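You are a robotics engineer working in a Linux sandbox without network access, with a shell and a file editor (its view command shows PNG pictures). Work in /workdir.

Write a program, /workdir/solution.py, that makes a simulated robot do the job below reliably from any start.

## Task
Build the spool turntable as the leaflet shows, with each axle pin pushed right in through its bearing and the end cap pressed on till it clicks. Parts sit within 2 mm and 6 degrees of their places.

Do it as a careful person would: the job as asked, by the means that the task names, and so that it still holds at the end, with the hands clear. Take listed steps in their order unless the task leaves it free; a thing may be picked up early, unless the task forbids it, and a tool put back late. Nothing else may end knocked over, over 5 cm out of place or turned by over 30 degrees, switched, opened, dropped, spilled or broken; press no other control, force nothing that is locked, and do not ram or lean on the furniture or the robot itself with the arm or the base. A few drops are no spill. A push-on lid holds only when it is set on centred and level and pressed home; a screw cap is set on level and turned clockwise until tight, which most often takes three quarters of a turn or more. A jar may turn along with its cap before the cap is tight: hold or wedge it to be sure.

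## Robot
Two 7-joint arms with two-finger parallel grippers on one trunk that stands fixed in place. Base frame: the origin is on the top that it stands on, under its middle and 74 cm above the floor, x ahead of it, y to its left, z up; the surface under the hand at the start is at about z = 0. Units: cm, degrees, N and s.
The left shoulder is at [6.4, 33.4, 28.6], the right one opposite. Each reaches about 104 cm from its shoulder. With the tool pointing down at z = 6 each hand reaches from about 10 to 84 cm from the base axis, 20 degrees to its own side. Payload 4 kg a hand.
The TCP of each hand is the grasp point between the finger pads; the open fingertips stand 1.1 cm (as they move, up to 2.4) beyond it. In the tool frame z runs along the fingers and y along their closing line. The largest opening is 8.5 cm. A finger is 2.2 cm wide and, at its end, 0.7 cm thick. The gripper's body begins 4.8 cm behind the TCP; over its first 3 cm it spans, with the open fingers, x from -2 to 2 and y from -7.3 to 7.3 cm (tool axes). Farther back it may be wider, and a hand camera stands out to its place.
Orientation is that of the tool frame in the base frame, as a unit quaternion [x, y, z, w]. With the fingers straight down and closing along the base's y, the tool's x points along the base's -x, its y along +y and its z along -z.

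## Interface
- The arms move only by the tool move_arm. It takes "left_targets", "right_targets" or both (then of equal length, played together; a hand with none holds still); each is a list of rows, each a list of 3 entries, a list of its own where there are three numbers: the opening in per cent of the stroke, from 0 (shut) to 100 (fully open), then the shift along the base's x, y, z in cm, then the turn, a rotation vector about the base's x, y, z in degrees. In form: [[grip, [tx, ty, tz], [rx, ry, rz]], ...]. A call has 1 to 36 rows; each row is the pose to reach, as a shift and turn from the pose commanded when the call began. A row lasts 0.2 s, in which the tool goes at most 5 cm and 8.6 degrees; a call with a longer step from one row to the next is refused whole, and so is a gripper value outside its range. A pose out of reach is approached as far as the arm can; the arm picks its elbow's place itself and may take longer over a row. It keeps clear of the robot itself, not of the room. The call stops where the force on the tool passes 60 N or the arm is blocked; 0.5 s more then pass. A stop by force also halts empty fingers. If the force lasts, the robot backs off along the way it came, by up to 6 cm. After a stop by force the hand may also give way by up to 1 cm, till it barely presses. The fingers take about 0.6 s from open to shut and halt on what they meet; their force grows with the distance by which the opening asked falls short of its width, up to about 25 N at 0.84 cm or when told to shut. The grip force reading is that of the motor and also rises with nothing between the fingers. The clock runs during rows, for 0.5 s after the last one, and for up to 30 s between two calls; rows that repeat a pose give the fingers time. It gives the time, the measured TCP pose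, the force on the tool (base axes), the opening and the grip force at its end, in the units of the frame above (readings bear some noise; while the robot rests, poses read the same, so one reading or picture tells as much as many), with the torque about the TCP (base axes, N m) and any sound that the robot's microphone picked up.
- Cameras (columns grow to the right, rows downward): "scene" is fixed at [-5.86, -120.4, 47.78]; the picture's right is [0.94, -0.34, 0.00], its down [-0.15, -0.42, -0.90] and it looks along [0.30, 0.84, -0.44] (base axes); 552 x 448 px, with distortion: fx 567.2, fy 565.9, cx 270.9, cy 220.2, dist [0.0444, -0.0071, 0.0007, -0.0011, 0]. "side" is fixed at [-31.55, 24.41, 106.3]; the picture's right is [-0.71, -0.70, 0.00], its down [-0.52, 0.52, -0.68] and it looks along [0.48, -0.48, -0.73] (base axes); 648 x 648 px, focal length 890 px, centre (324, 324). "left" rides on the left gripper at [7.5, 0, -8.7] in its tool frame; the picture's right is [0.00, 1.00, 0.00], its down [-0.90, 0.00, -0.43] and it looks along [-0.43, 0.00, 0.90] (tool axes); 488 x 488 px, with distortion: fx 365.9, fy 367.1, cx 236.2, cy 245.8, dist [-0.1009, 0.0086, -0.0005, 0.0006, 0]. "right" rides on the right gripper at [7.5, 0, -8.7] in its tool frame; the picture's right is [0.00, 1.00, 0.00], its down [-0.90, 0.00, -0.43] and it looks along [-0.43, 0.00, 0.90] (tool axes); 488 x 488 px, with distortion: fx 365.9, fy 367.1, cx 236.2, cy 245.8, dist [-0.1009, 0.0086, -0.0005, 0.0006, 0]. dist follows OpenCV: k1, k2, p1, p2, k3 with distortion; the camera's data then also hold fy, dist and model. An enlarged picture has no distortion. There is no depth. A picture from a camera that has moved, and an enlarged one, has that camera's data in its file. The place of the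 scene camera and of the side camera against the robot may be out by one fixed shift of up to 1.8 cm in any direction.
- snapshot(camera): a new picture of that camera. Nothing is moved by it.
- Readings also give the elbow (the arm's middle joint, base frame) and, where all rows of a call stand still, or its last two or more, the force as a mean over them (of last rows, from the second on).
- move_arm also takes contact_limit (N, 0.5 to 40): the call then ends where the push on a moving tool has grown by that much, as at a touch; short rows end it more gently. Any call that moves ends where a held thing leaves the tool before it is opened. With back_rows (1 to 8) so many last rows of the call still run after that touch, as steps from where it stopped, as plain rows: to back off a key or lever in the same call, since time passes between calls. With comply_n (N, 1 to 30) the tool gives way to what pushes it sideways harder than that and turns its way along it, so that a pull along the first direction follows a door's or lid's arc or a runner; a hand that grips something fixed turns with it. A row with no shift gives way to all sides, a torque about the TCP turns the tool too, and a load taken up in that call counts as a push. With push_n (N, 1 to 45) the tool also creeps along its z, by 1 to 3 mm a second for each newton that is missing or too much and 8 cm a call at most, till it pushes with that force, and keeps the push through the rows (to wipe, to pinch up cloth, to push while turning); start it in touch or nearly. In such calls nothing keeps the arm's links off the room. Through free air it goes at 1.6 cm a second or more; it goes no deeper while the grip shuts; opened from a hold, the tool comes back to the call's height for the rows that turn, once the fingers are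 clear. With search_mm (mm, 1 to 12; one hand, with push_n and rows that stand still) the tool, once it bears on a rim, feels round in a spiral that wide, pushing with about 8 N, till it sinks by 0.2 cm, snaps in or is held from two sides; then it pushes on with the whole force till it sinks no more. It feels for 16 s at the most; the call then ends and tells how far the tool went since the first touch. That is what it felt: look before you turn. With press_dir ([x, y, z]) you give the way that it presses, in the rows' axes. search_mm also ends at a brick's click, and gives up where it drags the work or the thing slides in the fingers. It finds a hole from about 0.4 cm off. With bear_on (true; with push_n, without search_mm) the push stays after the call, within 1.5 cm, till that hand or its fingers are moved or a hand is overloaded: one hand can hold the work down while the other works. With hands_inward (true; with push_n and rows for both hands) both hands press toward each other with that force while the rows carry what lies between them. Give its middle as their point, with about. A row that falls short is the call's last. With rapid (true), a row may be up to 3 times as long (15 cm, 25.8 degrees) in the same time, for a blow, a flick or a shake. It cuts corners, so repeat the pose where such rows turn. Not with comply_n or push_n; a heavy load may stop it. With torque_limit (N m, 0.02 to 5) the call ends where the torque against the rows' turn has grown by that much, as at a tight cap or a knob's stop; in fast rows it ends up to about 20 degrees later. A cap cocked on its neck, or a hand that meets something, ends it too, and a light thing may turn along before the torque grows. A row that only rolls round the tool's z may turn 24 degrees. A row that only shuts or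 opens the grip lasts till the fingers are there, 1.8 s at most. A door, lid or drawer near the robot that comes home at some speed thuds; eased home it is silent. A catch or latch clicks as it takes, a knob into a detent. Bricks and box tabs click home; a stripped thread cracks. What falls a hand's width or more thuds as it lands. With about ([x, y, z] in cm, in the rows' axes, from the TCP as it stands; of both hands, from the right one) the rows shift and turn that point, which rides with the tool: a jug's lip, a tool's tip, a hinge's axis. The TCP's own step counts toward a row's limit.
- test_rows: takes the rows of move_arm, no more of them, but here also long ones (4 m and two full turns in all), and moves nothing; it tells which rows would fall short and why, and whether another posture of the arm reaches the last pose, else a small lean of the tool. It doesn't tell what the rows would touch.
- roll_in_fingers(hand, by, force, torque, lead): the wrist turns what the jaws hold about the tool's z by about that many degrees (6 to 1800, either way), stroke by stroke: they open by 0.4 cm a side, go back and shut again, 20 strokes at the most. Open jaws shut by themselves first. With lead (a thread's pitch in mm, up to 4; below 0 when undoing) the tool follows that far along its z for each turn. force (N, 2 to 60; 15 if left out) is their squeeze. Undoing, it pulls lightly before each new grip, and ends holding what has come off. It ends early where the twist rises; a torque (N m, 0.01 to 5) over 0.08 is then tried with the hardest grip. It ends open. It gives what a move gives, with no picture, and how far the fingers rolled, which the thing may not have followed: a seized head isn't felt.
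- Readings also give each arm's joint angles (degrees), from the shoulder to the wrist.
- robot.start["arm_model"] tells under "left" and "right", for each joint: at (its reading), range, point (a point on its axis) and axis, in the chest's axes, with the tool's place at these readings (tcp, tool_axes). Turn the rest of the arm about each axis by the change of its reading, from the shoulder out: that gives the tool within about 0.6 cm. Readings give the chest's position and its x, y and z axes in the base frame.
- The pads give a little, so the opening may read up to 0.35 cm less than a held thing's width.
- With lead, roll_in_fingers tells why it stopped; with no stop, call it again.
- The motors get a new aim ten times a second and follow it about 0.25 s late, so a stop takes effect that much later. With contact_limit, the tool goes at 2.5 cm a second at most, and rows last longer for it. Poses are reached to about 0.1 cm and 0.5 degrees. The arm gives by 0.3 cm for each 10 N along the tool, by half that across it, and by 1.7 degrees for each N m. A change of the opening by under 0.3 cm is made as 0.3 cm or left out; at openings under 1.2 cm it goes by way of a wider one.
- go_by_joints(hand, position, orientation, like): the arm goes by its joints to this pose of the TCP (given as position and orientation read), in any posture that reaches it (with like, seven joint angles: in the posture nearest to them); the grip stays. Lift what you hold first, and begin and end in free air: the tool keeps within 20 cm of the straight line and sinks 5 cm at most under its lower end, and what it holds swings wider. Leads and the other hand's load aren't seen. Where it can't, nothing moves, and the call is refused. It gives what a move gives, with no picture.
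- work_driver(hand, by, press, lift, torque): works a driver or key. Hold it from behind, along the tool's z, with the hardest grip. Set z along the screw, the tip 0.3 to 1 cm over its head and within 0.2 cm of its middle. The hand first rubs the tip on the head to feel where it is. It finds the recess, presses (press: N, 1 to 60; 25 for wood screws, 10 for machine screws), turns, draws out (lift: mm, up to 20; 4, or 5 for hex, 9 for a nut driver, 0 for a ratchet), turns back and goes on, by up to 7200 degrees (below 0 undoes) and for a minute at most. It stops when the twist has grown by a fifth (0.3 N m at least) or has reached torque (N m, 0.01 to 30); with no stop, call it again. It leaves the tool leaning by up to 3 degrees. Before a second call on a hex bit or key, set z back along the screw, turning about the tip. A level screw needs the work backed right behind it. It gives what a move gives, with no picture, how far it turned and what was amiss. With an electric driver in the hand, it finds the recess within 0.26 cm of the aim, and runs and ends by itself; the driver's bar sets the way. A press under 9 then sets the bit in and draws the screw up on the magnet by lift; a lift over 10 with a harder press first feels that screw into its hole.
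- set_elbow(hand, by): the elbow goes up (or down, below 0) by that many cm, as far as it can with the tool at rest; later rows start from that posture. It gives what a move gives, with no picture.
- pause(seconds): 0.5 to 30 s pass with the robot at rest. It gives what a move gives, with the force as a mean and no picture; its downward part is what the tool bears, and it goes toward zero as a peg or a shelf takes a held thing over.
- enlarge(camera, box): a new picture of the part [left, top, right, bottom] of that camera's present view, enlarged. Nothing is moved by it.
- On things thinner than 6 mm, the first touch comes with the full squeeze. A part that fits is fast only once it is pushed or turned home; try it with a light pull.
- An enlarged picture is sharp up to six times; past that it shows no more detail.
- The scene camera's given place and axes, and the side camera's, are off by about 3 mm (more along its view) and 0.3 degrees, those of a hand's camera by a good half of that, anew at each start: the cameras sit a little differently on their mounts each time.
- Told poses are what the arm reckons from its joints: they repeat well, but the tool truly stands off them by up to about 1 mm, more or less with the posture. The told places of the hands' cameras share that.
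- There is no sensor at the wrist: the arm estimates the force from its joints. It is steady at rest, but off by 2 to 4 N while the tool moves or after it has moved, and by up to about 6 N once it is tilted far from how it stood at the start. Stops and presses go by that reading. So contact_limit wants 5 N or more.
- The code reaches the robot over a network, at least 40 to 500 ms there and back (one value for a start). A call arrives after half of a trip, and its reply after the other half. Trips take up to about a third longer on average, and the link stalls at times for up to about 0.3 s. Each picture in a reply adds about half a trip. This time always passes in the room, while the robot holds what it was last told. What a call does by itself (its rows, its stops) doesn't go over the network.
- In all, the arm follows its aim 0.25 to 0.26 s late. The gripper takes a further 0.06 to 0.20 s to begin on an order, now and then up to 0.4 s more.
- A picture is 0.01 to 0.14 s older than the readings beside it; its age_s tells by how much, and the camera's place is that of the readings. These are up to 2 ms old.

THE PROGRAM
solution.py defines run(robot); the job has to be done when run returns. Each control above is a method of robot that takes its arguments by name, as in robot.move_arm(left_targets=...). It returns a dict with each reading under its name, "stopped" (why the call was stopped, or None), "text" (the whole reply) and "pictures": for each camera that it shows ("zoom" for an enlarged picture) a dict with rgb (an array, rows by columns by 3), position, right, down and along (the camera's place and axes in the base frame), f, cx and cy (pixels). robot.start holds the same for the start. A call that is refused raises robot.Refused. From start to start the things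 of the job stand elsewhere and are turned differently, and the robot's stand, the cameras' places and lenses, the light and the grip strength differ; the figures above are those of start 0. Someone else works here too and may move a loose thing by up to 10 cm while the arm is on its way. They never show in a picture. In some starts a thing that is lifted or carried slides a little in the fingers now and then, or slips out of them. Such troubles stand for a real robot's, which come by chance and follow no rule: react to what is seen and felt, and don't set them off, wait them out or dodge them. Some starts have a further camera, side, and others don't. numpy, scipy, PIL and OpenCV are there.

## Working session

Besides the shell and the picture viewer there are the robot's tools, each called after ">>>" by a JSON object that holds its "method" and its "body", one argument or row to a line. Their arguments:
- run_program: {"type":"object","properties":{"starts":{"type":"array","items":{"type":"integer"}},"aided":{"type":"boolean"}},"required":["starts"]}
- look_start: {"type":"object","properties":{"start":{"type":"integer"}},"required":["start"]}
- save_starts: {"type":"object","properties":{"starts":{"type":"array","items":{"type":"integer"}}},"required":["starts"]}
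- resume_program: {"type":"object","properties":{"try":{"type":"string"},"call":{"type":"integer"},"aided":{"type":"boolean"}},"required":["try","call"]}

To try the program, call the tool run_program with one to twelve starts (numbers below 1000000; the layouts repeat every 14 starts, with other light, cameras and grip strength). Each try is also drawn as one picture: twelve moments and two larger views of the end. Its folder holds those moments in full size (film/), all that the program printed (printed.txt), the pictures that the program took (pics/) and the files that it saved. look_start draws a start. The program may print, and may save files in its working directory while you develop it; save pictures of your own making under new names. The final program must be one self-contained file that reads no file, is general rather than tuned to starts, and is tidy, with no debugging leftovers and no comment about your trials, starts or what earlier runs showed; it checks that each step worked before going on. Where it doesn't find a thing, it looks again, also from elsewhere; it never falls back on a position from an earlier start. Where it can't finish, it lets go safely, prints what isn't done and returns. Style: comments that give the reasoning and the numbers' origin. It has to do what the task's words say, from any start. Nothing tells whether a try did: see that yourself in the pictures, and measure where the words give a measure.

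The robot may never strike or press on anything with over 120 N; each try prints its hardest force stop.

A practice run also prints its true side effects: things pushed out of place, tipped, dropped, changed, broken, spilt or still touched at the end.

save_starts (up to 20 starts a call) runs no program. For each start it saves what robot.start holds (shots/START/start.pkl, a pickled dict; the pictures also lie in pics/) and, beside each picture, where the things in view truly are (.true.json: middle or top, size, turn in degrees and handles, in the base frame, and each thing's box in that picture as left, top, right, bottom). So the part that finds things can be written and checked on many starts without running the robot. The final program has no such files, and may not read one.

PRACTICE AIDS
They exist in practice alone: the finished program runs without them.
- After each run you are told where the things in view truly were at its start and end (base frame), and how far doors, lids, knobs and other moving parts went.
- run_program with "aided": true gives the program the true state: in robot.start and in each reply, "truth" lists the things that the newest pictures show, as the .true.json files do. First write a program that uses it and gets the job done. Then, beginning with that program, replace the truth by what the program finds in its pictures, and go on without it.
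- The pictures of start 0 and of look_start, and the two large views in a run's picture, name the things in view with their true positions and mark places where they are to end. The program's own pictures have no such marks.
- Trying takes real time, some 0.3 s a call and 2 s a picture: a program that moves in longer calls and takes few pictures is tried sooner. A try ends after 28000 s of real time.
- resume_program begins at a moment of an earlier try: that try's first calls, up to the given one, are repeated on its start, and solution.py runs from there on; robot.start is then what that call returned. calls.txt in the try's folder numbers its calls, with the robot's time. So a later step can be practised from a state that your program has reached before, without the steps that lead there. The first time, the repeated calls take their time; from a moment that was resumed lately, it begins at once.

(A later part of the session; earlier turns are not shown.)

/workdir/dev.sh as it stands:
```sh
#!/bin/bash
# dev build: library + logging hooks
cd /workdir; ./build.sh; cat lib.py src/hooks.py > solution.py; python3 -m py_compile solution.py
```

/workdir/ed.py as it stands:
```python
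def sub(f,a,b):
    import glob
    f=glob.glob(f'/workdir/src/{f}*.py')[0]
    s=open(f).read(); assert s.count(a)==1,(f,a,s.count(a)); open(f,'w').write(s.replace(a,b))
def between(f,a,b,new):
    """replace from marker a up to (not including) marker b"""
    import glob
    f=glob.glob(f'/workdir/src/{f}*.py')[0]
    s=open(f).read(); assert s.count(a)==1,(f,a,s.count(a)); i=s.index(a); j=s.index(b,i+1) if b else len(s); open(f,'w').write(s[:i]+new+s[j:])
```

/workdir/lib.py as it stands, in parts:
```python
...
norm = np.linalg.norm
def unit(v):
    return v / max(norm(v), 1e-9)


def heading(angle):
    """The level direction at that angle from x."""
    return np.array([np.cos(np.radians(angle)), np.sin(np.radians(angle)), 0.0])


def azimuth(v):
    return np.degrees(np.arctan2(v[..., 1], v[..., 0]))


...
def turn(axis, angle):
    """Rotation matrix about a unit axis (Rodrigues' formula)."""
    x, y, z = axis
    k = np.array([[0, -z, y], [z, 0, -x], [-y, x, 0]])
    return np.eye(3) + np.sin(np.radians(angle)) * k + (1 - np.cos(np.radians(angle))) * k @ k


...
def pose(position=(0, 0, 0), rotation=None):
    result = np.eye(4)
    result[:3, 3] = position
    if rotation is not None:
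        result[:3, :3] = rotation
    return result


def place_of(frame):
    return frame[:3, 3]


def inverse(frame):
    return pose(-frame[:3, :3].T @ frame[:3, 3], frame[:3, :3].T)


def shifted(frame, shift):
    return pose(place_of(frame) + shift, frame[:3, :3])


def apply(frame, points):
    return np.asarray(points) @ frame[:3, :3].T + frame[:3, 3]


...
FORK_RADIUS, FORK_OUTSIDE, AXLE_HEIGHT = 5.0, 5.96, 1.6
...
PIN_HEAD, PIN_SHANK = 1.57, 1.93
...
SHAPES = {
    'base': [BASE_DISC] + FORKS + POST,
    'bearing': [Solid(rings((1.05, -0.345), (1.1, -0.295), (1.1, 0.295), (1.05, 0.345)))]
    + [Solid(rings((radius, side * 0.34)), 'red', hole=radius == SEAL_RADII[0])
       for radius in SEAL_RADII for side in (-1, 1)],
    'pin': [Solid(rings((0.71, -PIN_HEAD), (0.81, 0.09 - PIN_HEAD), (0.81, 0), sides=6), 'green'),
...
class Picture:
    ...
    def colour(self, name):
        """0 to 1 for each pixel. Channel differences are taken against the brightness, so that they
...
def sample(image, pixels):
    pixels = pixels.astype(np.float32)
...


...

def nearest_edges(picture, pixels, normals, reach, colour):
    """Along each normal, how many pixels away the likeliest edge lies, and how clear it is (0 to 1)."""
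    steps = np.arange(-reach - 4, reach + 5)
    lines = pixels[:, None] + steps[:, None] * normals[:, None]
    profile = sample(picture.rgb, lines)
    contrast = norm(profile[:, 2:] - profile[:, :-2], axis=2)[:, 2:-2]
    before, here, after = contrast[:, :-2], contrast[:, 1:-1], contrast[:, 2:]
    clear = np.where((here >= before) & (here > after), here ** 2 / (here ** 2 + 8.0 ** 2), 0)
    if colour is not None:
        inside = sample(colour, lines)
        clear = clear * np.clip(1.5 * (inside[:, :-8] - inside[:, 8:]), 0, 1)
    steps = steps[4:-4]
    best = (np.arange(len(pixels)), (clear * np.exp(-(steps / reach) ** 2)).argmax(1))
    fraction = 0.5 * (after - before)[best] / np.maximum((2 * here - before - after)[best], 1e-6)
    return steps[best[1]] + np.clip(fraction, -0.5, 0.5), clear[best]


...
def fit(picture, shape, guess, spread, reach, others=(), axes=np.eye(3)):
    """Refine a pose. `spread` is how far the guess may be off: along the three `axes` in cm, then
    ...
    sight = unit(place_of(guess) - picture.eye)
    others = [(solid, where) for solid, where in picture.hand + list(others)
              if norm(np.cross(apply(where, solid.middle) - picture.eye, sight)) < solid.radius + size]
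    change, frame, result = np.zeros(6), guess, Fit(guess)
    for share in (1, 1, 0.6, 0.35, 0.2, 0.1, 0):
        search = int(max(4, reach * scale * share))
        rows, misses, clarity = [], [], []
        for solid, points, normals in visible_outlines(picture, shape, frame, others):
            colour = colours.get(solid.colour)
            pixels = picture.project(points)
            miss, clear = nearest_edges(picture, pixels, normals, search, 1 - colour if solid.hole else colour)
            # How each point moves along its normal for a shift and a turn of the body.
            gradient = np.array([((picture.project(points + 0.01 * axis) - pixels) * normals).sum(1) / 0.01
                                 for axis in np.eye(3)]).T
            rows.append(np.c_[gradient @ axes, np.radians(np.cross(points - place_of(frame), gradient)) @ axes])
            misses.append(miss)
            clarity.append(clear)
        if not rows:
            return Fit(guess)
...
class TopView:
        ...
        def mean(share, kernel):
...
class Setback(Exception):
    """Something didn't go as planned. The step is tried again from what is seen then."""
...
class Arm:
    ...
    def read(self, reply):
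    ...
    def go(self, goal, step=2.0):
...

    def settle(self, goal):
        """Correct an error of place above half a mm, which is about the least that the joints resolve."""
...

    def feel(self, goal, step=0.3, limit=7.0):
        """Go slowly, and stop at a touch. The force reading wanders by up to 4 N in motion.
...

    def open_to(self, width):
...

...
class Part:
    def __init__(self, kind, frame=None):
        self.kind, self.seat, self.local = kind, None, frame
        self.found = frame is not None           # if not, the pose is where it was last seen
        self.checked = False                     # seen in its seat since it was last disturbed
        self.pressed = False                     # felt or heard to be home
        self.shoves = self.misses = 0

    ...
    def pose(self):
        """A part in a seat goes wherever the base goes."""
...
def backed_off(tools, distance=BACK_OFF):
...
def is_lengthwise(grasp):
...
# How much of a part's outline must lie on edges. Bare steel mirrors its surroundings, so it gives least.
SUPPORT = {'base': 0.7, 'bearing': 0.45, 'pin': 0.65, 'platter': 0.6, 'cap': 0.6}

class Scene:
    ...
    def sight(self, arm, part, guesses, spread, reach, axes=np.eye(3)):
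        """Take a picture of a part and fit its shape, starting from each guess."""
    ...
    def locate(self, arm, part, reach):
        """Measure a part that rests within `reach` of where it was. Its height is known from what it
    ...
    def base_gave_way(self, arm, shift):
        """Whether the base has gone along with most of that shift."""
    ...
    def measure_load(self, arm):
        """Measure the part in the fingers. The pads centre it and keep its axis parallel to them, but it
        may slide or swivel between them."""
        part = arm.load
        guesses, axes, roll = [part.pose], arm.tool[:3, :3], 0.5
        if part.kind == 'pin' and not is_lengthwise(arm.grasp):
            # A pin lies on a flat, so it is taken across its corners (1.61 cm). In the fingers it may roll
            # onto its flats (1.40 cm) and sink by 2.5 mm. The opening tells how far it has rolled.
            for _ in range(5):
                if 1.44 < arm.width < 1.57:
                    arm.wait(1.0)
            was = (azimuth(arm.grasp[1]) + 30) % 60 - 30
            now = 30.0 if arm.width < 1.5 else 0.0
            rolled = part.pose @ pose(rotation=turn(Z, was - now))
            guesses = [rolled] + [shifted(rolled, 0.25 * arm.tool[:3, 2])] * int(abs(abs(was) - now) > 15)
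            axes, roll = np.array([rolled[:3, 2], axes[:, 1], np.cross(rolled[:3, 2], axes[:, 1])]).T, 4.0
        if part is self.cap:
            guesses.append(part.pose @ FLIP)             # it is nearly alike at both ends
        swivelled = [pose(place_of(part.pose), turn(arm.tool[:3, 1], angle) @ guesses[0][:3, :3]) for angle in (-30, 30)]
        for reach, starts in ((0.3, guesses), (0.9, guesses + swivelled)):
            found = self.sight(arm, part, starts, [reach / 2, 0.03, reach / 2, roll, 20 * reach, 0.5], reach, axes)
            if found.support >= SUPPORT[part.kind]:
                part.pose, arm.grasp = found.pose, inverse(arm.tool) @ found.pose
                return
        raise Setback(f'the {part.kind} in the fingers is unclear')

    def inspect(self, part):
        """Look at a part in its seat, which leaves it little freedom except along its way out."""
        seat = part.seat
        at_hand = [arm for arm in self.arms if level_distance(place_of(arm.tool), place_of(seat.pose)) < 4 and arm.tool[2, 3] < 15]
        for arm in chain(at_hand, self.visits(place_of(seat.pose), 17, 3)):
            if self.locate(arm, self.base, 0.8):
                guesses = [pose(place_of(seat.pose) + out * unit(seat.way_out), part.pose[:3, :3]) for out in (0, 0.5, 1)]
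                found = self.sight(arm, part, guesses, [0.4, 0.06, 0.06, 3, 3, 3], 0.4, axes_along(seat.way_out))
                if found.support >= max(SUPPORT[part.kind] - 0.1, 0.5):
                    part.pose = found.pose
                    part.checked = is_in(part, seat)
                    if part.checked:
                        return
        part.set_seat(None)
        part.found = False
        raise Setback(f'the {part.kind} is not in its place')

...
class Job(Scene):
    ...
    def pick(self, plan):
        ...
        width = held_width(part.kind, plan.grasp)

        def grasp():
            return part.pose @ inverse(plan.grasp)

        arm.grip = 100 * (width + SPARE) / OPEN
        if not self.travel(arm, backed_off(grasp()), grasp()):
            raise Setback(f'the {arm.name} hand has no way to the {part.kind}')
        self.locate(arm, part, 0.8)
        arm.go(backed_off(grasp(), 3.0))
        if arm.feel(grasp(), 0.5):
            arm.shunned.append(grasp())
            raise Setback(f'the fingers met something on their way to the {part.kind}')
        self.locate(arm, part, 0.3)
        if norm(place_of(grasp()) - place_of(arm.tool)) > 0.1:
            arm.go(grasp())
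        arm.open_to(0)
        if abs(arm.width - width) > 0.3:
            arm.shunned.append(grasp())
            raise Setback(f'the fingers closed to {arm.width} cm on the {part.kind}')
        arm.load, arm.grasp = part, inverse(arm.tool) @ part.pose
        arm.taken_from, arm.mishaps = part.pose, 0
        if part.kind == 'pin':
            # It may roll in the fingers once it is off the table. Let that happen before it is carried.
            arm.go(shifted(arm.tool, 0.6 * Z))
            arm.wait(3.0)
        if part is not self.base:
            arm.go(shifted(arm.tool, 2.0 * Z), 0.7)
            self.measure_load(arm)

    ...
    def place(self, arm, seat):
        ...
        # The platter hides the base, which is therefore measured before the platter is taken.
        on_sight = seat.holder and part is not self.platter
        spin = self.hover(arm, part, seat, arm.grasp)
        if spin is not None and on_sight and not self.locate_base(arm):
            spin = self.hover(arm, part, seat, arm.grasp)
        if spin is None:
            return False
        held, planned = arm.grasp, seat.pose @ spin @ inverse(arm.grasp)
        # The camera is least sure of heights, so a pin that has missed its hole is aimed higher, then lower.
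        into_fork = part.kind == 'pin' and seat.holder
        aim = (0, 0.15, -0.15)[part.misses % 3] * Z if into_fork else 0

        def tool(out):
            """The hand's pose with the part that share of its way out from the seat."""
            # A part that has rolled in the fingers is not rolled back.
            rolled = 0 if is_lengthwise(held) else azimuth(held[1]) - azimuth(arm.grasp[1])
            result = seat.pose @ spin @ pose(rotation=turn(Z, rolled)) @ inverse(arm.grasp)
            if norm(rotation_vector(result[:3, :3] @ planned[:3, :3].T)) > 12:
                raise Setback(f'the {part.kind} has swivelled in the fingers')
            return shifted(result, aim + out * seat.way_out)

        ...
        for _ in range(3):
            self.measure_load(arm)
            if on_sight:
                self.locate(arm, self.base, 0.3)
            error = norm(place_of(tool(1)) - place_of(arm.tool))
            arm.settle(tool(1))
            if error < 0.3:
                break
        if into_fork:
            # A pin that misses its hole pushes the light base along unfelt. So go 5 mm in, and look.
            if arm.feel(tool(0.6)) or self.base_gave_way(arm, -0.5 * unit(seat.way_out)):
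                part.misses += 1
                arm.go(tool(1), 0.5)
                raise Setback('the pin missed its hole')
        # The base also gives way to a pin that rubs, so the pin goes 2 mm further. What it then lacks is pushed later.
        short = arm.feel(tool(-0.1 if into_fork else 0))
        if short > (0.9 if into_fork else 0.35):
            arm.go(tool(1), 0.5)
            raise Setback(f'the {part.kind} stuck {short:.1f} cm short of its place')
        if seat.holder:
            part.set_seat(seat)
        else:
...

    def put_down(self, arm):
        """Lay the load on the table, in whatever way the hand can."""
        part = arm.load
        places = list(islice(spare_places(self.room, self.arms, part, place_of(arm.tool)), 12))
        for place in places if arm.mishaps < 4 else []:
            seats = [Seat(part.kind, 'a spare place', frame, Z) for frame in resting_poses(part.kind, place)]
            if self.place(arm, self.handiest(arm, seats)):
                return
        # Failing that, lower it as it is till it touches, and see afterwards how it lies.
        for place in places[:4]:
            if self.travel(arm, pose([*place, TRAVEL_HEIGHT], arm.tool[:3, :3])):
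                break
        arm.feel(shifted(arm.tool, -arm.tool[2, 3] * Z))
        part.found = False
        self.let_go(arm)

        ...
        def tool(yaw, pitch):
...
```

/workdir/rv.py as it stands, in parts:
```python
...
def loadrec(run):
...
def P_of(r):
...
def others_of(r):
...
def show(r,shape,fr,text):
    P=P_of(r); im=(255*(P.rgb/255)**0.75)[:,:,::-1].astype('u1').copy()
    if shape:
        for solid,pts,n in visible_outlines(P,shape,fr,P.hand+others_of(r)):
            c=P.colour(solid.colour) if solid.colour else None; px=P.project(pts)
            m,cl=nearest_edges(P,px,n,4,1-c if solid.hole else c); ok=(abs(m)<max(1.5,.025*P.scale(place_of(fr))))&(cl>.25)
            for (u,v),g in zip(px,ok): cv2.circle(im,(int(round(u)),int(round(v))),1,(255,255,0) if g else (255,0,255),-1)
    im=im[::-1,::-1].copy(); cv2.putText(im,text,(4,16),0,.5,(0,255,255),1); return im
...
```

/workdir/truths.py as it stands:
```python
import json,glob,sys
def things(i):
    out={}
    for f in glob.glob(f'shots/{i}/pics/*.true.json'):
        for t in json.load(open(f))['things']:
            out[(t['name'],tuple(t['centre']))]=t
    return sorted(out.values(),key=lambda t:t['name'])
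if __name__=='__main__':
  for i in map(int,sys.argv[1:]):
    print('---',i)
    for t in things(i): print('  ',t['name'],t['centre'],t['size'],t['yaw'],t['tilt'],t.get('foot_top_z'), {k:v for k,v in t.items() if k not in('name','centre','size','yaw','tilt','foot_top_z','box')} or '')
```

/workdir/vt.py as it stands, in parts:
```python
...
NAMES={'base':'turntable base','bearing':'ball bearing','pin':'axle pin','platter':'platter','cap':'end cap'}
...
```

View /workdir/pics/m.png

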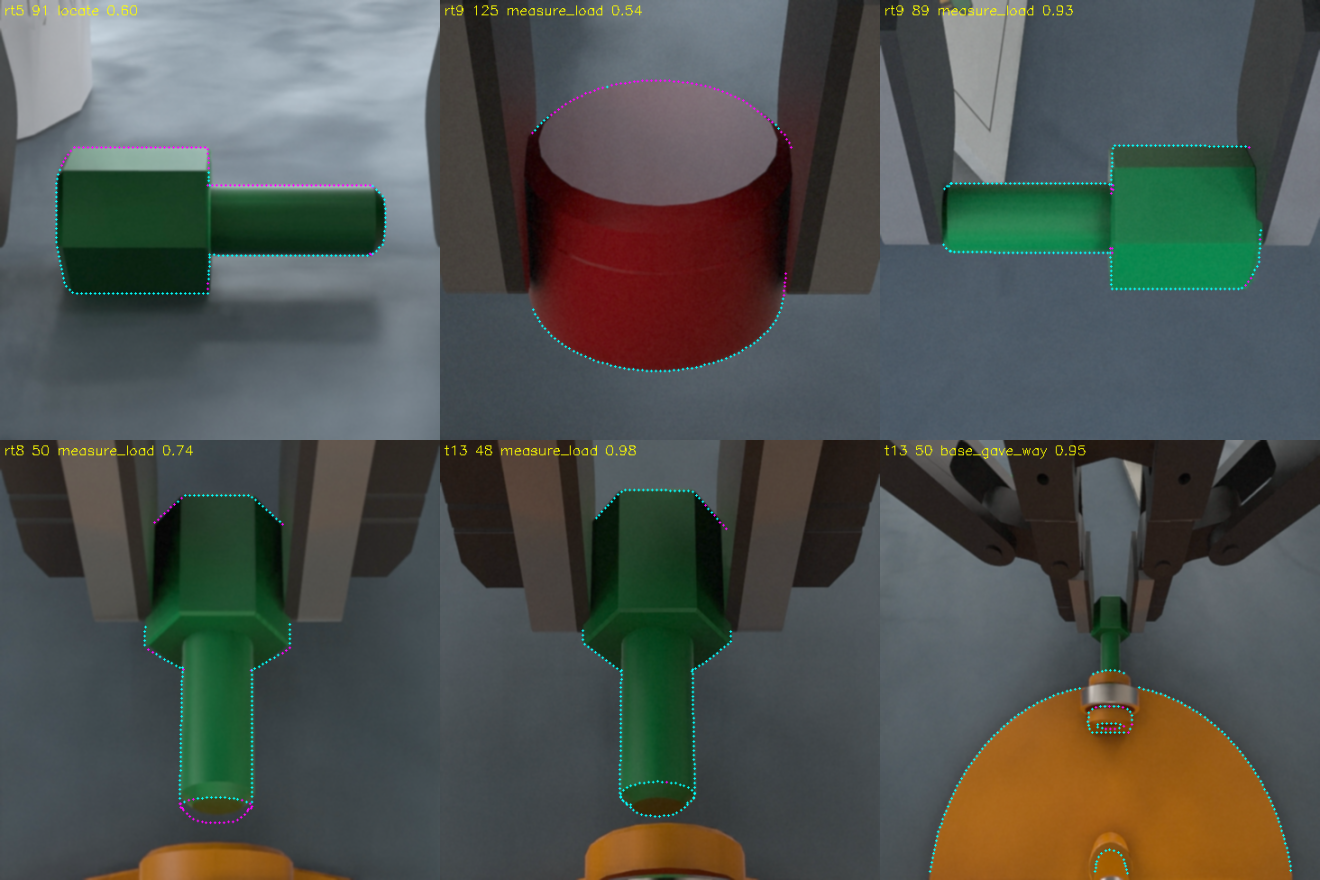

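```bash
cd /workdir && cat > t/t25.py <<'EOF'
# pin insertion statistics
import sys
from vt import *
from rv import loadrec
for d in sorted(sum([glob.glob(f'runs/{a}_*') for a in sys.argv[1:]],[])):
    R=loadrec(d[5:])['rec']
    for i,r in enumerate(R):
        if r['who']!='base_gave_way': continue
        m=[q for q in R[:i] if q['who']=='measure_load'][-1]
        pin=r['tool']@inverse(m['tool'])@m['result']; B=r['guesses'][0]
        k=np.argmin([norm(place_of(pin)-apply(B,7*heading(120*k))) for k in range(3)]); F=B@pose(rotation=turn(Z,120*k))
        tip=apply(inverse(F)@pin,PIN_SHANK*Z); ax=(inverse(F)@pin)[:3,2]; mv=apply(inverse(F),place_of(r['result']))
        nxt=R[i+1:i+4]; ins=[q for q in nxt if q['who']=='inspect']; s=''
        if ins:
            b=[q for q in nxt if q['kind']=='base'][0]['result']; s=f"total {apply(inverse(F),place_of(b))[:2].round(2)} out {norm(apply(inverse(b),place_of(ins[0]['result']))[:2])-FORK_OUTSIDE:.2f}"
        print(d[8:],i,r['arm'][0],f"w{r['width']:.1f} side{np.sign(r['tool'][:3,0]@pin[:3,2]):+.0f} in {FORK_OUTSIDE-tip[0]:.2f} lat {tip[1]:+.2f} up {tip[2]-1.6:+.2f} slope {np.degrees(ax[2]):+.1f} yaw {np.degrees(ax[1]):+.1f} slid {-mv[0]:.2f} {mv[1]:+.2f}",s)
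EOF
./py t/t25.py 025
```

```text
_start13 50 l w1.6 side+1 in 0.50 lat +0.00 up +0.01 slope -0.2 yaw -0.0 slid 0.43 +0.02 
_start13 55 l w1.6 side+1 in 0.54 lat +0.01 up +0.13 slope -0.2 yaw +0.0 slid 0.37 -0.00 
_start13 60 l w1.6 side+1 in 0.48 lat +0.04 up -0.08 slope +0.2 yaw -0.0 slid 0.01 +0.01 total [-0.3  -0.07] out 0.04
_start13 84 l w1.6 side+1 in 0.47 lat +0.04 up -0.03 slope -0.1 yaw +0.0 slid 0.05 -0.01 total [-0.53 -0.05] out 0.23
_start13 102 r w1.6 side+1 in 0.52 lat +0.06 up +0.03 slope +0.2 yaw +0.2 slid 0.35 +0.03 
_start13 107 r w1.6 side+1 in 0.55 lat -0.06 up +0.16 slope -0.1 yaw -0.2 slid 0.45 -0.05 
_start13 112 r w1.6 side+1 in 0.49 lat +0.04 up -0.07 slope +0.3 yaw -0.0 slid 0.05 +0.03 total [-0.32  0.  ] out 0.04
_start3 61 l w1.6 side+1 in 0.50 lat +0.03 up -0.04 slope +0.0 yaw -0.3 slid 0.02 +0.00 total [-0.3  -0.03] out 0.04
_start3 79 r w1.6 side+1 in 0.49 lat -0.06 up +0.02 slope +0.1 yaw -0.0 slid 0.05 -0.04 total [-0.33 -0.  ] out 0.05
_start3 107 l w1.6 side+1 in 0.55 lat +0.03 up +0.02 slope -0.3 yaw -0.0 slid 0.01 +0.02 total [-0.19 -0.04] out 0.05
_start5 55 r w1.6 side-1 in 0.51 lat +0.02 up +0.05 slope +0.2 yaw +0.2 slid 0.12 +0.01 total [-0.58 -0.02] out 0.80
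_start5 84 r w1.6 side+1 in 0.51 lat +0.05 up -0.03 slope +0.2 yaw +0.1 slid 0.01 +0.03 total [-0.4   0.05] out 0.06
_start6 50 l w1.6 side+1 in 0.48 lat -0.02 up +0.00 slope +0.1 yaw +0.1 slid 0.12 -0.03 
_start6 72 l w1.6 side+1 in 0.48 lat -0.01 up -0.05 slope +0.0 yaw -0.2 slid 0.03 +0.00 total [-0.35  0.01] out 0.04
_start6 103 l w1.6 side-1 in 0.51 lat +0.02 up +0.00 slope +0.2 yaw -0.1 slid 0.01 +0.02 total [-0.27  0.01] out 0.08
_start8 52 l w1.6 side+1 in 0.46 lat +0.04 up -0.07 slope -0.0 yaw -0.1 slid 0.33 +0.00 
_start8 65 l w1.6 side+1 in 0.48 lat -0.01 up +0.09 slope +0.2 yaw +0.1 slid 0.31 -0.01 
_start8 70 l w1.6 side+1 in 0.59 lat +0.02 up -0.06 slope +0.3 yaw -0.2 slid 0.22 +0.01 total [-0.64  0.02] out 0.37
_start8 83 l w1.6 side+1 in 0.52 lat -0.06 up -0.06 slope +0.2 yaw -0.1 slid 0.17 -0.03 total [-0.45 -0.05] out 0.05
_start8 97 l w1.6 side-1 in 0.55 lat -0.07 up +0.00 slope -0.2 yaw -0.2 slid -0.01 -0.02 total [-0.29 -0.  ] out 0.09
_start9 56 l w1.6 side+1 in 0.56 lat +0.01 up +0.05 slope +0.1 yaw -0.0 slid 0.02 +0.01 total [-0.28  0.  ] out 0.05
_start9 80 l w1.6 side+1 in 0.52 lat +0.04 up -0.08 slope +0.1 yaw +0.3 slid 0.16 +0.00 total [-0.79  0.01] out 0.38
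_start9 100 r w1.6 side+1 in 0.53 lat +0.04 up +0.01 slope -0.1 yaw +0.0 slid 0.11 -0.01 total [-0.36  0.04] out 0.04
```

```bash
cd /workdir && cat > /tmp/e4.py <<'EOF'
from ed import *
sub(6,"self.shoves = self.misses = 0","self.shoves = 0")
sub(8,"""        # The camera is least sure of heights, so a pin that has missed its hole is aimed higher, then lower.
        into_fork = part.kind == 'pin' and seat.holder
        aim = (0, 0.15, -0.15)[part.misses % 3] * Z if into_fork else 0
""","")
sub(8,"return shifted(result, aim + out * seat.way_out)","return shifted(result, out * seat.way_out)")
sub(8,"""            rolled = 0 if is_lengthwise(held) else azimuth(held[1]) - azimuth(arm.grasp[1])
""","""            across = 0 if is_lengthwise(held) else 1
            rolled = azimuth(held[across]) - azimuth(arm.grasp[across])
""")
between(8,"""        if into_fork:
            # A pin that misses""","""            arm.go(tool(1), 0.5)
            raise Setback(f'the {part.kind} stuck""","""        if part.kind == 'pin' and seat.holder:
            # The base gives way to a pin that rubs, so the pin goes 2 mm further. What it then lacks is pushed later.
            rise = self.find_hole(arm, seat, tool)
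            short, allowed = arm.feel(shifted(tool(-0.1), rise * Z)), 0.9
        else:
            short, allowed = arm.feel(tool(0)), 0.35
        if short > allowed:
""")
sub(8,"""    def put_down(self, arm):
""","""    def find_hole(self, arm, seat, tool):
        \"\"\"A pin that is 1 mm off its hole pushes the light base along, unfelt. So go 5 mm in and look,
        at one height after another, as the camera is least sure of heights. Returns the one that works.\"\"\"
        for rise in (-0.03, -0.12, 0.07, -0.21, 0.16):
            arm.settle(shifted(tool(1), rise * Z))
            if not (arm.feel(shifted(tool(0.6), rise * Z)) or self.base_gave_way(arm, -0.5 * unit(seat.way_out))):
                return rise
        arm.go(tool(1), 0.5)
        raise Setback('the pin missed its hole')

    def put_down(self, arm):
""")
# any failed try at a grasp makes it dearer
between(8,"        self.locate(arm, part, 0.8)\n        arm.go(backed_off(grasp(), 3.0))","        arm.load, arm.grasp = part, inverse","""        try:
            self.locate(arm, part, 0.8)
            arm.go(backed_off(grasp(), 3.0))
            if arm.feel(grasp(), 0.5):
                raise Setback(f'the fingers met something on their way to the {part.kind}')
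            self.locate(arm, part, 0.3)
            if norm(place_of(grasp()) - place_of(arm.tool)) > 0.1:
                arm.go(grasp())
            arm.open_to(0)
            if abs(arm.width - width) > 0.3:
                raise Setback(f'the fingers closed to {arm.width} cm on the {part.kind}')
        except Setback:
            arm.shunned.append(grasp())
            raise
""")
between(7,"        swivelled = [pose(place_of(part.pose)","            found = self.sight(arm, part, starts","""        for reach, swivel in ((0.3, 8), (0.9, 30)):
            starts = [pose(place_of(guess), turn(axes[:, 1], angle) @ guess[:3, :3])
                      for guess in guesses for angle in (0, -swivel, swivel)]
""")
sub(3,"def nearest_edges(picture, pixels, normals, reach, colour):","def nearest_edges(picture, pixels, normals, reach, solid, colour):")
sub(3,"""    if colour is not None:
        inside = sample(colour, lines)
        clear = clear * np.clip(1.5 * (inside[:, :-8] - inside[:, 8:]), 0, 1)
""","""    if solid.colour:
        inside = sample(1 - colour if solid.hole else colour, lines)
        # Glare can bleach the top of a body, so there a strong edge counts a little even without the colour.
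        clear = clear * np.clip(1.5 * (inside[:, :-8] - inside[:, 8:]), 0 if solid.faces is None else 0.33, 1)
""")
sub(3,"""            colour = colours.get(solid.colour)
""","")
sub(3,"search, 1 - colour if solid.hole else colour)","search, solid, colours.get(solid.colour))")
EOF
python3 -c "import sys; sys.path.insert(0,'/workdir'); exec(open('/tmp/e4.py').read())"
sed -i 's/nearest_edges(P,px,n,4,1-c if solid.hole else c)/nearest_edges(P,px,n,4,solid,c)/' rv.py
cat > t/t26.py <<'EOF'
# replay all recorded fits: support of right and wrong fits, old vs new
import sys
from vt import *
from rv import loadrec, P_of, others_of
from multiprocessing import Pool
def one(d):
    out=[]
    for i,r in enumerate(loadrec(d[5:])['rec']):
        k=r['kind']
        if k not in KINDS or not r['truth']: continue
        P=P_of(r); gs=r['guesses']
        if len(gs)>6: gs=[min(gs,key=lambda g:norm(g-r['result']))]
        if r['who']=='measure_load' and len(gs)<3: gs=[pose(place_of(g),turn(r['axes'][:,1],a)@g[:3,:3]) for g in gs for a in (0,-8,8)]
        f=max((fit(P,SHAPES[k],g,r['spread'],r['reach'],others_of(r),r['axes']) for g in gs),key=lambda f:f.score)
        c=apply(f.pose,{'base':3,'platter':1.1,'pin':.18}.get(k,0)*Z)
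        ts=[t for t in r['truth'] if t['name']==NAMES[k]]
        if not ts: continue
        t=min(ts,key=lambda t:norm(c-t['centre'])); e=c-t['centre']; et=np.degrees(np.arccos(np.clip(-f.pose[2,2] if k=='pin' else f.pose[2,2],-1,1)))-t['tilt']
        out.append((k,r['who'],norm(e),f.support,r['support'],d[5:],i,e[2],et,f.length))
    return out
KINDS=sys.argv[1].split(',')
if __name__=='__main__':
    with Pool(2) as p: rows=sum(p.map(one,sorted(sum([glob.glob(f'runs/{a}_*') for a in sys.argv[2:]],[]))),[])
    for k in KINDS:
        for who in sorted({r[1] for r in rows if r[0]==k}):
            g=sorted([r for r in rows if r[:2]==(k,who) and r[2]<.45],key=lambda r:r[3]); b=sorted([r for r in rows if r[:2]==(k,who) and r[2]>.7],key=lambda r:-r[3])
            fmt=lambda r:f"{r[3]:.2f}({r[4]:.2f},{r[5][:3]}_{r[5][9:]}#{r[6]})"
            print(k,who,len(g),'low',*map(fmt,g[:2]),'| wrong',len(b),*map(fmt,b[:2]), f"| z {np.mean([r[7] for r in g]):.2f}±{np.std([r[7] for r in g]):.2f} tilt±{np.std([r[8] for r in g]):.1f}" if g else '')
EOF
export OMP_NUM_THREADS=1 OPENBLAS_NUM_THREADS=1; time ./py t/t26.py pin,cap,base 025 024
```

```text
pin identify 30 low 0.76(0.77,024_6#12) 0.82(0.85,025_6#12) | wrong 0 | z 0.02±0.02 tilt±0.3
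pin inspect 66 low 0.59(0.40,024_0#117) 0.81(0.77,025_3#99) | wrong 18 0.54(0.43,024_5#99) 0.52(0.56,024_5#163) | z 0.03±0.06 tilt±0.9
pin locate 121 low 0.49(0.50,024_6#87) 0.54(0.51,024_6#123) | wrong 2 0.00(0.00,024_0#44) 0.00(0.00,025_9#43) | z 0.09±0.05 tilt±1.5
pin measure_load 159 low 0.75(0.54,024_8#97) 0.80(0.53,024_8#101) | wrong 0 | z 0.03±0.07 tilt±0.5
pin triangulate 87 low 0.80(0.89,025_5#136) 0.81(0.73,025_8#57) | wrong 19 0.58(0.43,024_5#202) 0.57(0.55,024_8#71) | z 0.08±0.06 tilt±1.1
cap identify 10 low 1.00(1.00,024_0#15) 1.00(1.00,024_5#15) | wrong 0 | z -0.06±0.02 tilt±0.0
cap inspect 12 low 0.99(0.99,025_8#128) 1.00(1.00,024_0#145) | wrong 0 | z -0.02±0.02 tilt±0.4
cap locate 14 low 0.94(0.92,025_8#121) 0.95(0.79,025_9#136) | wrong 0 | z -0.04±0.02 tilt±0.1
cap measure_load 26 low 0.79(0.54,025_9#125) 0.83(0.52,025_9#126) | wrong 0 | z -0.02±0.06 tilt±1.5
base base_gave_way 23 low 0.70(0.72,025_8#97) 0.72(0.72,025_5#55) | wrong 0 | z 0.02±0.06 tilt±0.1
base identify 17 low 0.75(0.77,024_5#184) 0.78(0.78,024_5#147) | wrong 0 | z 0.00±0.04 tilt±0.1
base locate 384 low 0.73(0.75,024_5#19) 0.74(0.75,025_13#37) | wrong 7 0.17(0.17,025_6#51) 0.11(0.10,024_5#145) | z 0.03±0.04 tilt±0.1
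real	0m58.763s
user	1m44.183s
sys	0m0.236s
```

```bash
cd /workdir && python3 - <<'EOF'
import sys; sys.path.insert(0,'/workdir')
from ed import *
sub(7,"SUPPORT = {'base': 0.7,","SUPPORT = {'base': 0.62,")
sub(7,"max(SUPPORT[part.kind] - 0.1, 0.5)","max(SUPPORT[part.kind], 0.5)")
EOF
export OMP_NUM_THREADS=1 OPENBLAS_NUM_THREADS=1; ./py t/t26.py bearing,platter 025 024 023; ./py t/fake.py 5 8:101; ./dev.sh
```

```text
bearing identify 0 low | wrong 2 0.22(0.24,023_8#45) 0.06(0.09,023_8#44) 
bearing inspect 92 low 0.39(0.41,025_3#51) 0.42(0.39,024_8#130) | wrong 0 | z 0.05±0.10 tilt±1.8
bearing locate 84 low 0.80(0.81,023_8#16) 0.81(0.81,024_8#16) | wrong 0 | z 0.05±0.04 tilt±1.1
bearing measure_load 124 low 0.80(0.80,023_1#36) 0.81(0.81,023_8#27) | wrong 0 | z 0.11±0.06 tilt±1.9
bearing sits_in 5 low 0.79(0.80,023_1#33) 0.80(0.80,023_1#42) | wrong 0 | z -0.01±0.10 tilt±1.0
platter identify 12 low 0.70(0.70,024_6#14) 0.70(0.70,025_6#14) | wrong 0 | z -0.01±0.03 tilt±0.3
platter inspect 6 low 0.86(0.87,025_6#125) 0.94(0.94,024_0#136) | wrong 0 | z 0.02±0.01 tilt±0.1
platter locate 58 low 0.73(0.74,025_8#114) 0.75(0.76,025_3#124) | wrong 0 | z 0.02±0.03 tilt±0.1
platter measure_load 21 low 0.75(0.75,024_0#134) 0.75(0.75,025_3#127) | wrong 0 | z 0.02±0.04 tilt±0.4
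platter sits_in 1 low 0.96(0.96,023_1#129) | wrong 0 | z -0.02±0.00 tilt±0.0
5 OK 23s t=509 13  
8:101 OK 50s t=490 13 ['drop bearing r=8.6 ax=0 z=1.1', 'drop bearing r=9.3 ax=1 z=0.3', 'drop bearing r=5.1 ax=1 z=0.7'] 
```

>>> {"method": "run_program", "body": {
  "starts": [15,16,18,19,21,24,25,26],
  "aided": true
}}

```text
start 15: the program ran to its end; ended at 618 s after 446 calls; force stops 0; side effects: none; picture: runs/026_start15/film.png
truly, at the start (base frame, cm): turntable base middle [28.0, -30.8, 3.0], turned 118.0 degrees; ball bearing middle [28.9, -9.8, 1.5], turned 0.0 degrees; axle pin middle [17.6, -18.2, 0.7], turned 146.0 degrees; ball bearing middle [28.9, -13.8, 1.5], turned 0.0 degrees; axle pin middle [1.5, -21.8, 0.7], turned 151.0 degrees; ball bearing middle [28.9, -17.8, 1.5], turned 0.0 degrees; axle pin middle [6.9, -13.7, 0.7], turned -153.0 degrees; ball bearing middle [29.0, -6.4, 1.6], turned -90.0 degrees; platter middle [28.9, -49.6, 1.1], turned -12.0 degrees; end cap middle [16.5, -56.6, 0.8], turned 154.0 degrees; clogged hot end middle [20.9, 14.9, 1.5], turned -90.0 degrees; leaflet middle [49.5, -36.9, 13.3], turned -90.0 degrees; leaflet middle [48.9, 32.0, 13.3], turned -90.0 degrees
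truly, at the end (base frame, cm): turntable base middle [28.2, -30.9, 3.0], turned 117.0 degrees; ball bearing middle [24.0, -28.2, 1.6], turned -123.0 degrees; axle pin middle [33.4, -28.3, 1.6], turned -78.0 degrees; ball bearing middle [27.9, -35.9, 1.6], turned -3.0 degrees; axle pin middle [23.3, -27.7, 1.6], turned 32.0 degrees; ball bearing middle [32.6, -28.7, 1.6], turned -63.0 degrees; axle pin middle [27.9, -36.7, 1.6], turned 96.0 degrees; ball bearing middle [28.2, -30.9, 3.2], turned -14.0 degrees; platter middle [28.2, -30.9, 3.8], turned 39.0 degrees; end cap middle [28.2, -30.9, 5.8], turned -134.0 degrees; leaflet middle [48.9, 32.0, 13.3], turned -90.0 degrees
Trying again: the cap is not where it was.
The turntable is built.
calls 446 t 617.8 pics 118 cpu 27

start 16: the program ran to its end; ended at 393 s after 281 calls; force stops 0; side effects: none; picture: runs/026_start16/film.png
truly, at the start (base frame, cm): turntable base middle [25.7, -22.5, 3.0], turned 112.0 degrees; ball bearing middle [28.9, -4.8, 1.5], turned 0.0 degrees; axle pin middle [11.8, -15.6, 0.7], turned -155.0 degrees; ball bearing middle [28.9, -8.8, 1.5], turned 0.0 degrees; axle pin middle [1.0, -17.5, 0.7], turned -141.0 degrees; ball bearing middle [28.9, -12.8, 1.5], turned 0.0 degrees; axle pin middle [17.4, -0.4, 0.7], turned 165.0 degrees; ball bearing middle [29.0, -1.4, 1.6], turned -90.0 degrees; platter middle [15.2, -52.8, 1.1], turned -169.0 degrees; end cap middle [12.8, -26.8, 0.8], turned -71.0 degrees; leaflet middle [49.4, -30.3, 13.3], turned -85.0 degrees; clogged hot end middle [20.9, 19.9, 1.5], turned -90.0 degrees
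truly, at the end (base frame, cm): turntable base middle [25.7, -22.5, 3.0], turned 112.0 degrees; ball bearing middle [28.9, -4.8, 1.5], turned 0.0 degrees; axle pin middle [11.8, -15.6, 0.7], turned -155.0 degrees; ball bearing middle [28.9, -8.8, 1.5], turned 0.0 degrees; axle pin middle [1.0, -17.5, 0.7], turned -141.0 degrees; ball bearing middle [28.9, -12.8, 1.5], turned 0.0 degrees; axle pin middle [17.4, -0.4, 0.7], turned 165.0 degrees; ball bearing middle [29.0, -1.4, 1.6], turned -90.0 degrees; platter middle [15.2, -52.8, 1.1], turned -169.0 degrees; end cap middle [12.8, -26.8, 0.8], turned -71.0 degrees; leaflet middle [48.9, 37.0, 13.3], turned -90.0 degrees
Trying again: the bearing is not where it was.
Giving up, as the bearing cannot be found. Still to do: fit bearing 1 in its fork, fit bearing 2 in its fork, fit bearing 3 in its fork, fit axle pin 1, fit axle pin 2, fit axle pin 3, fit the bearing on the post, fit the platter, fit the end cap.
calls 281 t 392.8 pics 117 cpu 42

start 18: the program ran to its end; ended at 549 s after 463 calls; force stops 0; side effects: none; picture: runs/026_start18/film.png
truly, at the start (base frame, cm): turntable base middle [19.6, -27.1, 3.0], turned -78.0 degrees; ball bearing middle [28.9, -4.8, 1.5], turned 0.0 degrees; axle pin middle [8.4, -17.3, 0.7], turned -148.0 degrees; ball bearing middle [28.9, -8.8, 1.5], turned 0.0 degrees; axle pin middle [14.0, -8.9, 0.7], turned 156.0 degrees; ball bearing middle [28.9, -12.8, 1.5], turned 0.0 degrees; axle pin middle [23.9, 1.6, 0.7], turned -164.0 degrees; ball bearing middle [29.0, -1.4, 1.6], turned -90.0 degrees; platter middle [21.3, -48.4, 1.1], turned 4.0 degrees; end cap middle [9.4, -42.3, 0.8], turned 134.0 degrees; leaflet middle [48.6, -21.5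, 13.3], turned -89.0 degrees
truly, at the end (base frame, cm): turntable base middle [19.3, -27.3, 3.0], turned -148.0 degrees; ball bearing middle [17.0, -31.7, 1.6], turned -28.0 degrees; axle pin middle [16.6, -32.4, 1.6], turned 136.0 degrees; ball bearing middle [16.7, -23.1, 1.6], turned 31.0 degrees; axle pin middle [25.2, -27.1, 1.6], turned -105.0 degrees; ball bearing middle [24.3, -27.1, 1.6], turned -88.0 degrees; axle pin middle [16.2, -22.3, 1.6], turned -11.0 degrees; ball bearing middle [19.3, -27.3, 3.2], turned -120.0 degrees; platter middle [19.3, -27.3, 3.8], turned 16.0 degrees; end cap middle [19.3, -27.3, 5.8], turned -73.0 degrees; leaflet middle [48.9, 37.0, 13.3], turned -90.0 degrees
Trying again: the cap stuck 0.7 cm short of its place.
The turntable is built.
calls 463 t 548.6 pics 128 cpu 33

start 19: the program ran to its end; ended at 868 s after 526 calls; force stops 0; side effects: none; picture: runs/026_start19/film.png
truly, at the start (base frame, cm): turntable base middle [11.3, -57.2, 3.0], turned 140.0 degrees; ball bearing middle [28.9, -34.8, 1.5], turned 0.0 degrees; axle pin middle [20.6, -45.2, 0.7], turned 155.0 degrees; ball bearing middle [28.9, -38.8, 1.5], turned 0.0 degrees; axle pin middle [25.1, -51.8, 0.7], turned 179.0 degrees; ball bearing middle [28.9, -42.8, 1.5], turned 0.0 degrees; axle pin middle [15.4, -37.4, 0.7], turned -157.0 degrees; ball bearing middle [29.0, -31.4, 1.6], turned -90.0 degrees; platter middle [29.2, -64.9, 1.1], turned 82.0 degrees; end cap middle [13.4, -74.0, 0.8], turned -156.0 degrees; leaflet middle [50.5, -60.2, 13.3], turned -87.0 degrees; leaflet middle [48.9, 7.0, 13.3], turned -90.0 degrees; clamp nut middle [25.3, 5.6, 7.0], turned -90.0 degrees; fan shroud middle [22.8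, 7.0, 5.0], turned -90.0 degrees; clogged hot end middle [20.9, -10.1, 1.5], turned -90.0 degrees
truly, at the end (base frame, cm): turntable base middle [11.4, -60.7, 3.0], turned -70.0 degrees; ball bearing middle [12.3, -55.8, 1.6], turned 170.0 degrees; axle pin middle [15.9, -64.6, 1.6], turned 65.0 degrees; ball bearing middle [15.2, -64.0, 1.6], turned 50.0 degrees; axle pin middle [12.5, -55.0, 1.6], turned -175.0 degrees; ball bearing middle [6.7, -62.4, 1.6], turned -69.0 degrees; axle pin middle [5.9, -62.7, 1.6], turned -69.0 degrees; ball bearing middle [11.4, -60.7, 3.2], turned -138.0 degrees; platter middle [11.4, -60.7, 3.8], turned 19.0 degrees; end cap middle [11.4, -60.7, 5.8], turned 171.0 degrees
Trying again: the pin is not where it was.
The turntable is built.
calls 526 t 867.9 pics 139 cpu 40

start 21: the program ran to its end; ended at 208 s after 142 calls; force stops 0; side effects: tt roller1 on the floor; picture: runs/026_start21/film.png
truly, at the start (base frame, cm): turntable base middle [27.8, -32.8, 3.0], turned 109.0 degrees; ball bearing middle [28.9, -4.8, 1.5], turned 0.0 degrees; axle pin middle [8.2, -13.7, 0.7], turned 146.0 degrees; ball bearing middle [28.9, -8.8, 1.5], turned 0.0 degrees; axle pin middle [1.2, -14.9, 0.7], turned 180.0 degrees; ball bearing middle [28.9, -12.8, 1.5], turned 0.0 degrees; axle pin middle [11.2, -7.8, 0.7], turned 161.0 degrees; ball bearing middle [29.0, -1.4, 1.6], turned -90.0 degrees; platter middle [17.7, -52.0, 1.1], turned -180.0 degrees; end cap middle [11.3, -24.0, 0.8], turned -166.0 degrees; leaflet middle [50.6, -17.3, 13.3], turned -91.0 degrees; clogged hot end middle [20.9, 19.9, 1.5], turned -90.0 degrees
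truly, at the end (base frame, cm): turntable base middle [27.8, -32.8, 3.0], turned 108.0 degrees; ball bearing middle [24.1, -29.5, 1.6], turned 45.0 degrees; axle pin middle [8.2, -13.7, 0.7], turned 146.0 degrees; ball bearing middle [-143.5, -201.1, -72.9], turned -114.0 degrees; axle pin middle [1.2, -14.9, 0.7], turned 180.0 degrees; ball bearing middle [28.9, -12.8, 1.5], turned 0.0 degrees; axle pin middle [11.2, -7.8, 0.7], turned 161.0 degrees; ball bearing middle [29.0, -1.4, 1.6], turned -90.0 degrees; platter middle [17.7, -52.0, 1.1], turned -180.0 degrees; end cap middle [11.3, -24.0, 0.8], turned -166.0 degrees; leaflet middle [48.9, 37.0, 13.3], turned -90.0 degrees
Trying again: the left arm stopped: stopped in row 20 (left hand): the held thing left the tool; the commanded pose is now the measured one.
Giving up, as no hand can take the bearing off the base. Still to do: fit bearing 1 in its fork, fit bearing 3 in its fork, fit axle pin 1, fit axle pin 2, fit axle pin 3, fit the bearing on the post, fit the platter, fit the end cap.
calls 142 t 208.4 pics 38 cpu 20

start 24: the program ran to its end; ended at 669 s after 526 calls; force stops 0; side effects: none; picture: runs/026_start24/film.png
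truly, at the start (base frame, cm): turntable base middle [22.6, -44.0, 3.0], turned 3.0 degrees; ball bearing middle [28.9, -14.8, 1.5], turned 0.0 degrees; axle pin middle [23.4, -23.9, 0.7], turned -175.0 degrees; ball bearing middle [28.9, -18.8, 1.5], turned 0.0 degrees; axle pin middle [9.0, -21.2, 0.7], turned 152.0 degrees; ball bearing middle [28.9, -22.8, 1.5], turned 0.0 degrees; axle pin middle [3.6, -14.8, 0.7], turned -163.0 degrees; ball bearing middle [29.0, -11.4, 1.6], turned -90.0 degrees; platter middle [28.4, -62.0, 1.1], turned -24.0 degrees; end cap middle [4.3, -55.3, 0.8], turned -172.0 degrees; leaflet middle [50.1, -35.7, 13.3], turned -86.0 degrees; leaflet middle [48.9, 27.0, 13.3], turned -90.0 degrees
truly, at the end (base frame, cm): turntable base middle [28.3, -39.1, 3.0], turned -136.0 degrees; ball bearing middle [24.9, -35.5, 1.6], turned 44.0 degrees; axle pin middle [24.3, -34.9, 1.6], turned -131.0 degrees; ball bearing middle [27.0, -43.9, 1.6], turned -14.0 degrees; axle pin middle [34.0, -37.7, 1.6], turned -91.0 degrees; ball bearing middle [33.2, -37.9, 1.6], turned 104.0 degrees; axle pin middle [26.7, -44.7, 1.6], turned -1.0 degrees; ball bearing middle [28.4, -39.1, 3.2], turned -123.0 degrees; platter middle [28.4, -39.1, 3.8], turned 50.0 degrees; end cap middle [28.3, -39.1, 5.8], turned -98.0 degrees; clamp nut middle [25.3, 25.6, 7.0], turned -90.0 degrees; leaflet middle [48.9, 27.0, 13.3], turned -90.0 degrees; fan shroud middle [22.8, 27.0, 5.0], turned -90.0 degrees
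The turntable is built.
calls 526 t 668.6 pics 139 cpu 40

start 25: the program ran to its end; ended at 761 s after 509 calls; force stops 0; side effects: none; picture: runs/026_start25/film.png
truly, at the start (base frame, cm): turntable base middle [21.6, -29.7, 3.0], turned 56.0 degrees; ball bearing middle [28.9, -4.8, 1.5], turned 0.0 degrees; axle pin middle [12.2, -13.6, 0.7], turned 154.0 degrees; ball bearing middle [28.9, -8.8, 1.5], turned 0.0 degrees; axle pin middle [22.1, -17.9, 0.7], turned 163.0 degrees; ball bearing middle [28.9, -12.8, 1.5], turned 0.0 degrees; axle pin middle [22.5, -11.4, 0.7], turned -140.0 degrees; ball bearing middle [29.0, -1.4, 1.6], turned -90.0 degrees; platter middle [14.6, -53.2, 1.1], turned -21.0 degrees; end cap middle [-0.3, -21.5, 0.8], turned -46.0 degrees; leaflet middle [46.9, -25.2, 13.3], turned -90.0 degrees
truly, at the end (base frame, cm): turntable base middle [21.2, -30.6, 3.0], turned -65.0 degrees; ball bearing middle [16.7, -32.7, 1.6], turned -64.0 degrees; axle pin middle [15.8, -33.1, 1.6], turned 98.0 degrees; ball bearing middle [21.6, -25.6, 1.6], turned 176.0 degrees; axle pin middle [21.7, -24.8, 1.6], turned -180.0 degrees; ball bearing middle [25.3, -33.4, 1.6], turned -125.0 degrees; axle pin middle [26.1, -34.0, 1.6], turned -141.0 degrees; ball bearing middle [21.2, -30.6, 3.2], turned -125.0 degrees; platter middle [21.2, -30.5, 3.8], turned -27.0 degrees; end cap middle [21.2, -30.6, 5.8], turned 101.0 degrees; scrap tray middle [23.0, 57.0, 1.3], turned -87.0 degrees; leaflet middle [48.9, 37.0, 13.3], turned -90.0 degrees; fan shroud middle [22.8, 37.0, 5.0], turned -90.0 degrees; new hot end middle [20.9, 37.0, 4.4], turned -90.0 degrees
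Trying again: the left arm stopped: stopped in row 3 (left hand): the held thing left the tool; the commanded pose is now the measured one.
Trying again: the pin is not where it was.
The turntable is built.
calls 509 t 760.8 pics 139 cpu 39

start 26: the program ran to its end; ended at 699 s after 532 calls; force stops 0; side effects: none; picture: runs/026_start26/film.png
truly, at the start (base frame, cm): turntable base middle [19.1, -32.9, 3.0], turned 102.0 degrees; ball bearing middle [28.9, -9.8, 1.5], turned 0.0 degrees; axle pin middle [17.3, -18.8, 0.7], turned -179.0 degrees; ball bearing middle [28.9, -13.8, 1.5], turned 0.0 degrees; axle pin middle [23.6, -20.1, 0.7], turned -176.0 degrees; ball bearing middle [28.9, -17.8, 1.5], turned 0.0 degrees; axle pin middle [5.8, -18.3, 0.7], turned 157.0 degrees; ball bearing middle [29.0, -6.4, 1.6], turned -90.0 degrees; platter middle [24.8, -53.7, 1.1], turned 19.0 degrees; end cap middle [-1.6, -37.5, 0.8], turned 87.0 degrees; leaflet middle [44.1, -21.4, 13.3], turned -86.0 degrees
truly, at the end (base frame, cm): turntable base middle [22.3, -30.1, 3.0], turned 101.0 degrees; ball bearing middle [19.0, -26.4, 1.6], turned -139.0 degrees; axle pin middle [18.4, -25.7, 1.6], turned 38.0 degrees; ball bearing middle [20.7, -34.8, 1.6], turned 161.0 degrees; axle pin middle [28.0, -28.9, 1.6], turned 117.0 degrees; ball bearing middle [27.1, -29.1, 1.6], turned -79.0 degrees; axle pin middle [20.4, -35.6, 1.6], turned 146.0 degrees; ball bearing middle [22.3, -30.1, 3.2], turned 48.0 degrees; platter middle [22.3, -30.1, 3.8], turned 135.0 degrees; end cap middle [22.3, -30.1, 5.8], turned -134.0 degrees; leaflet middle [48.9, 32.0, 13.3], turned -90.0 degrees
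Trying again: the cap stuck 0.8 cm short of its place.
The turntable is built.
calls 532 t 698.5 pics 136 cpu 71
```

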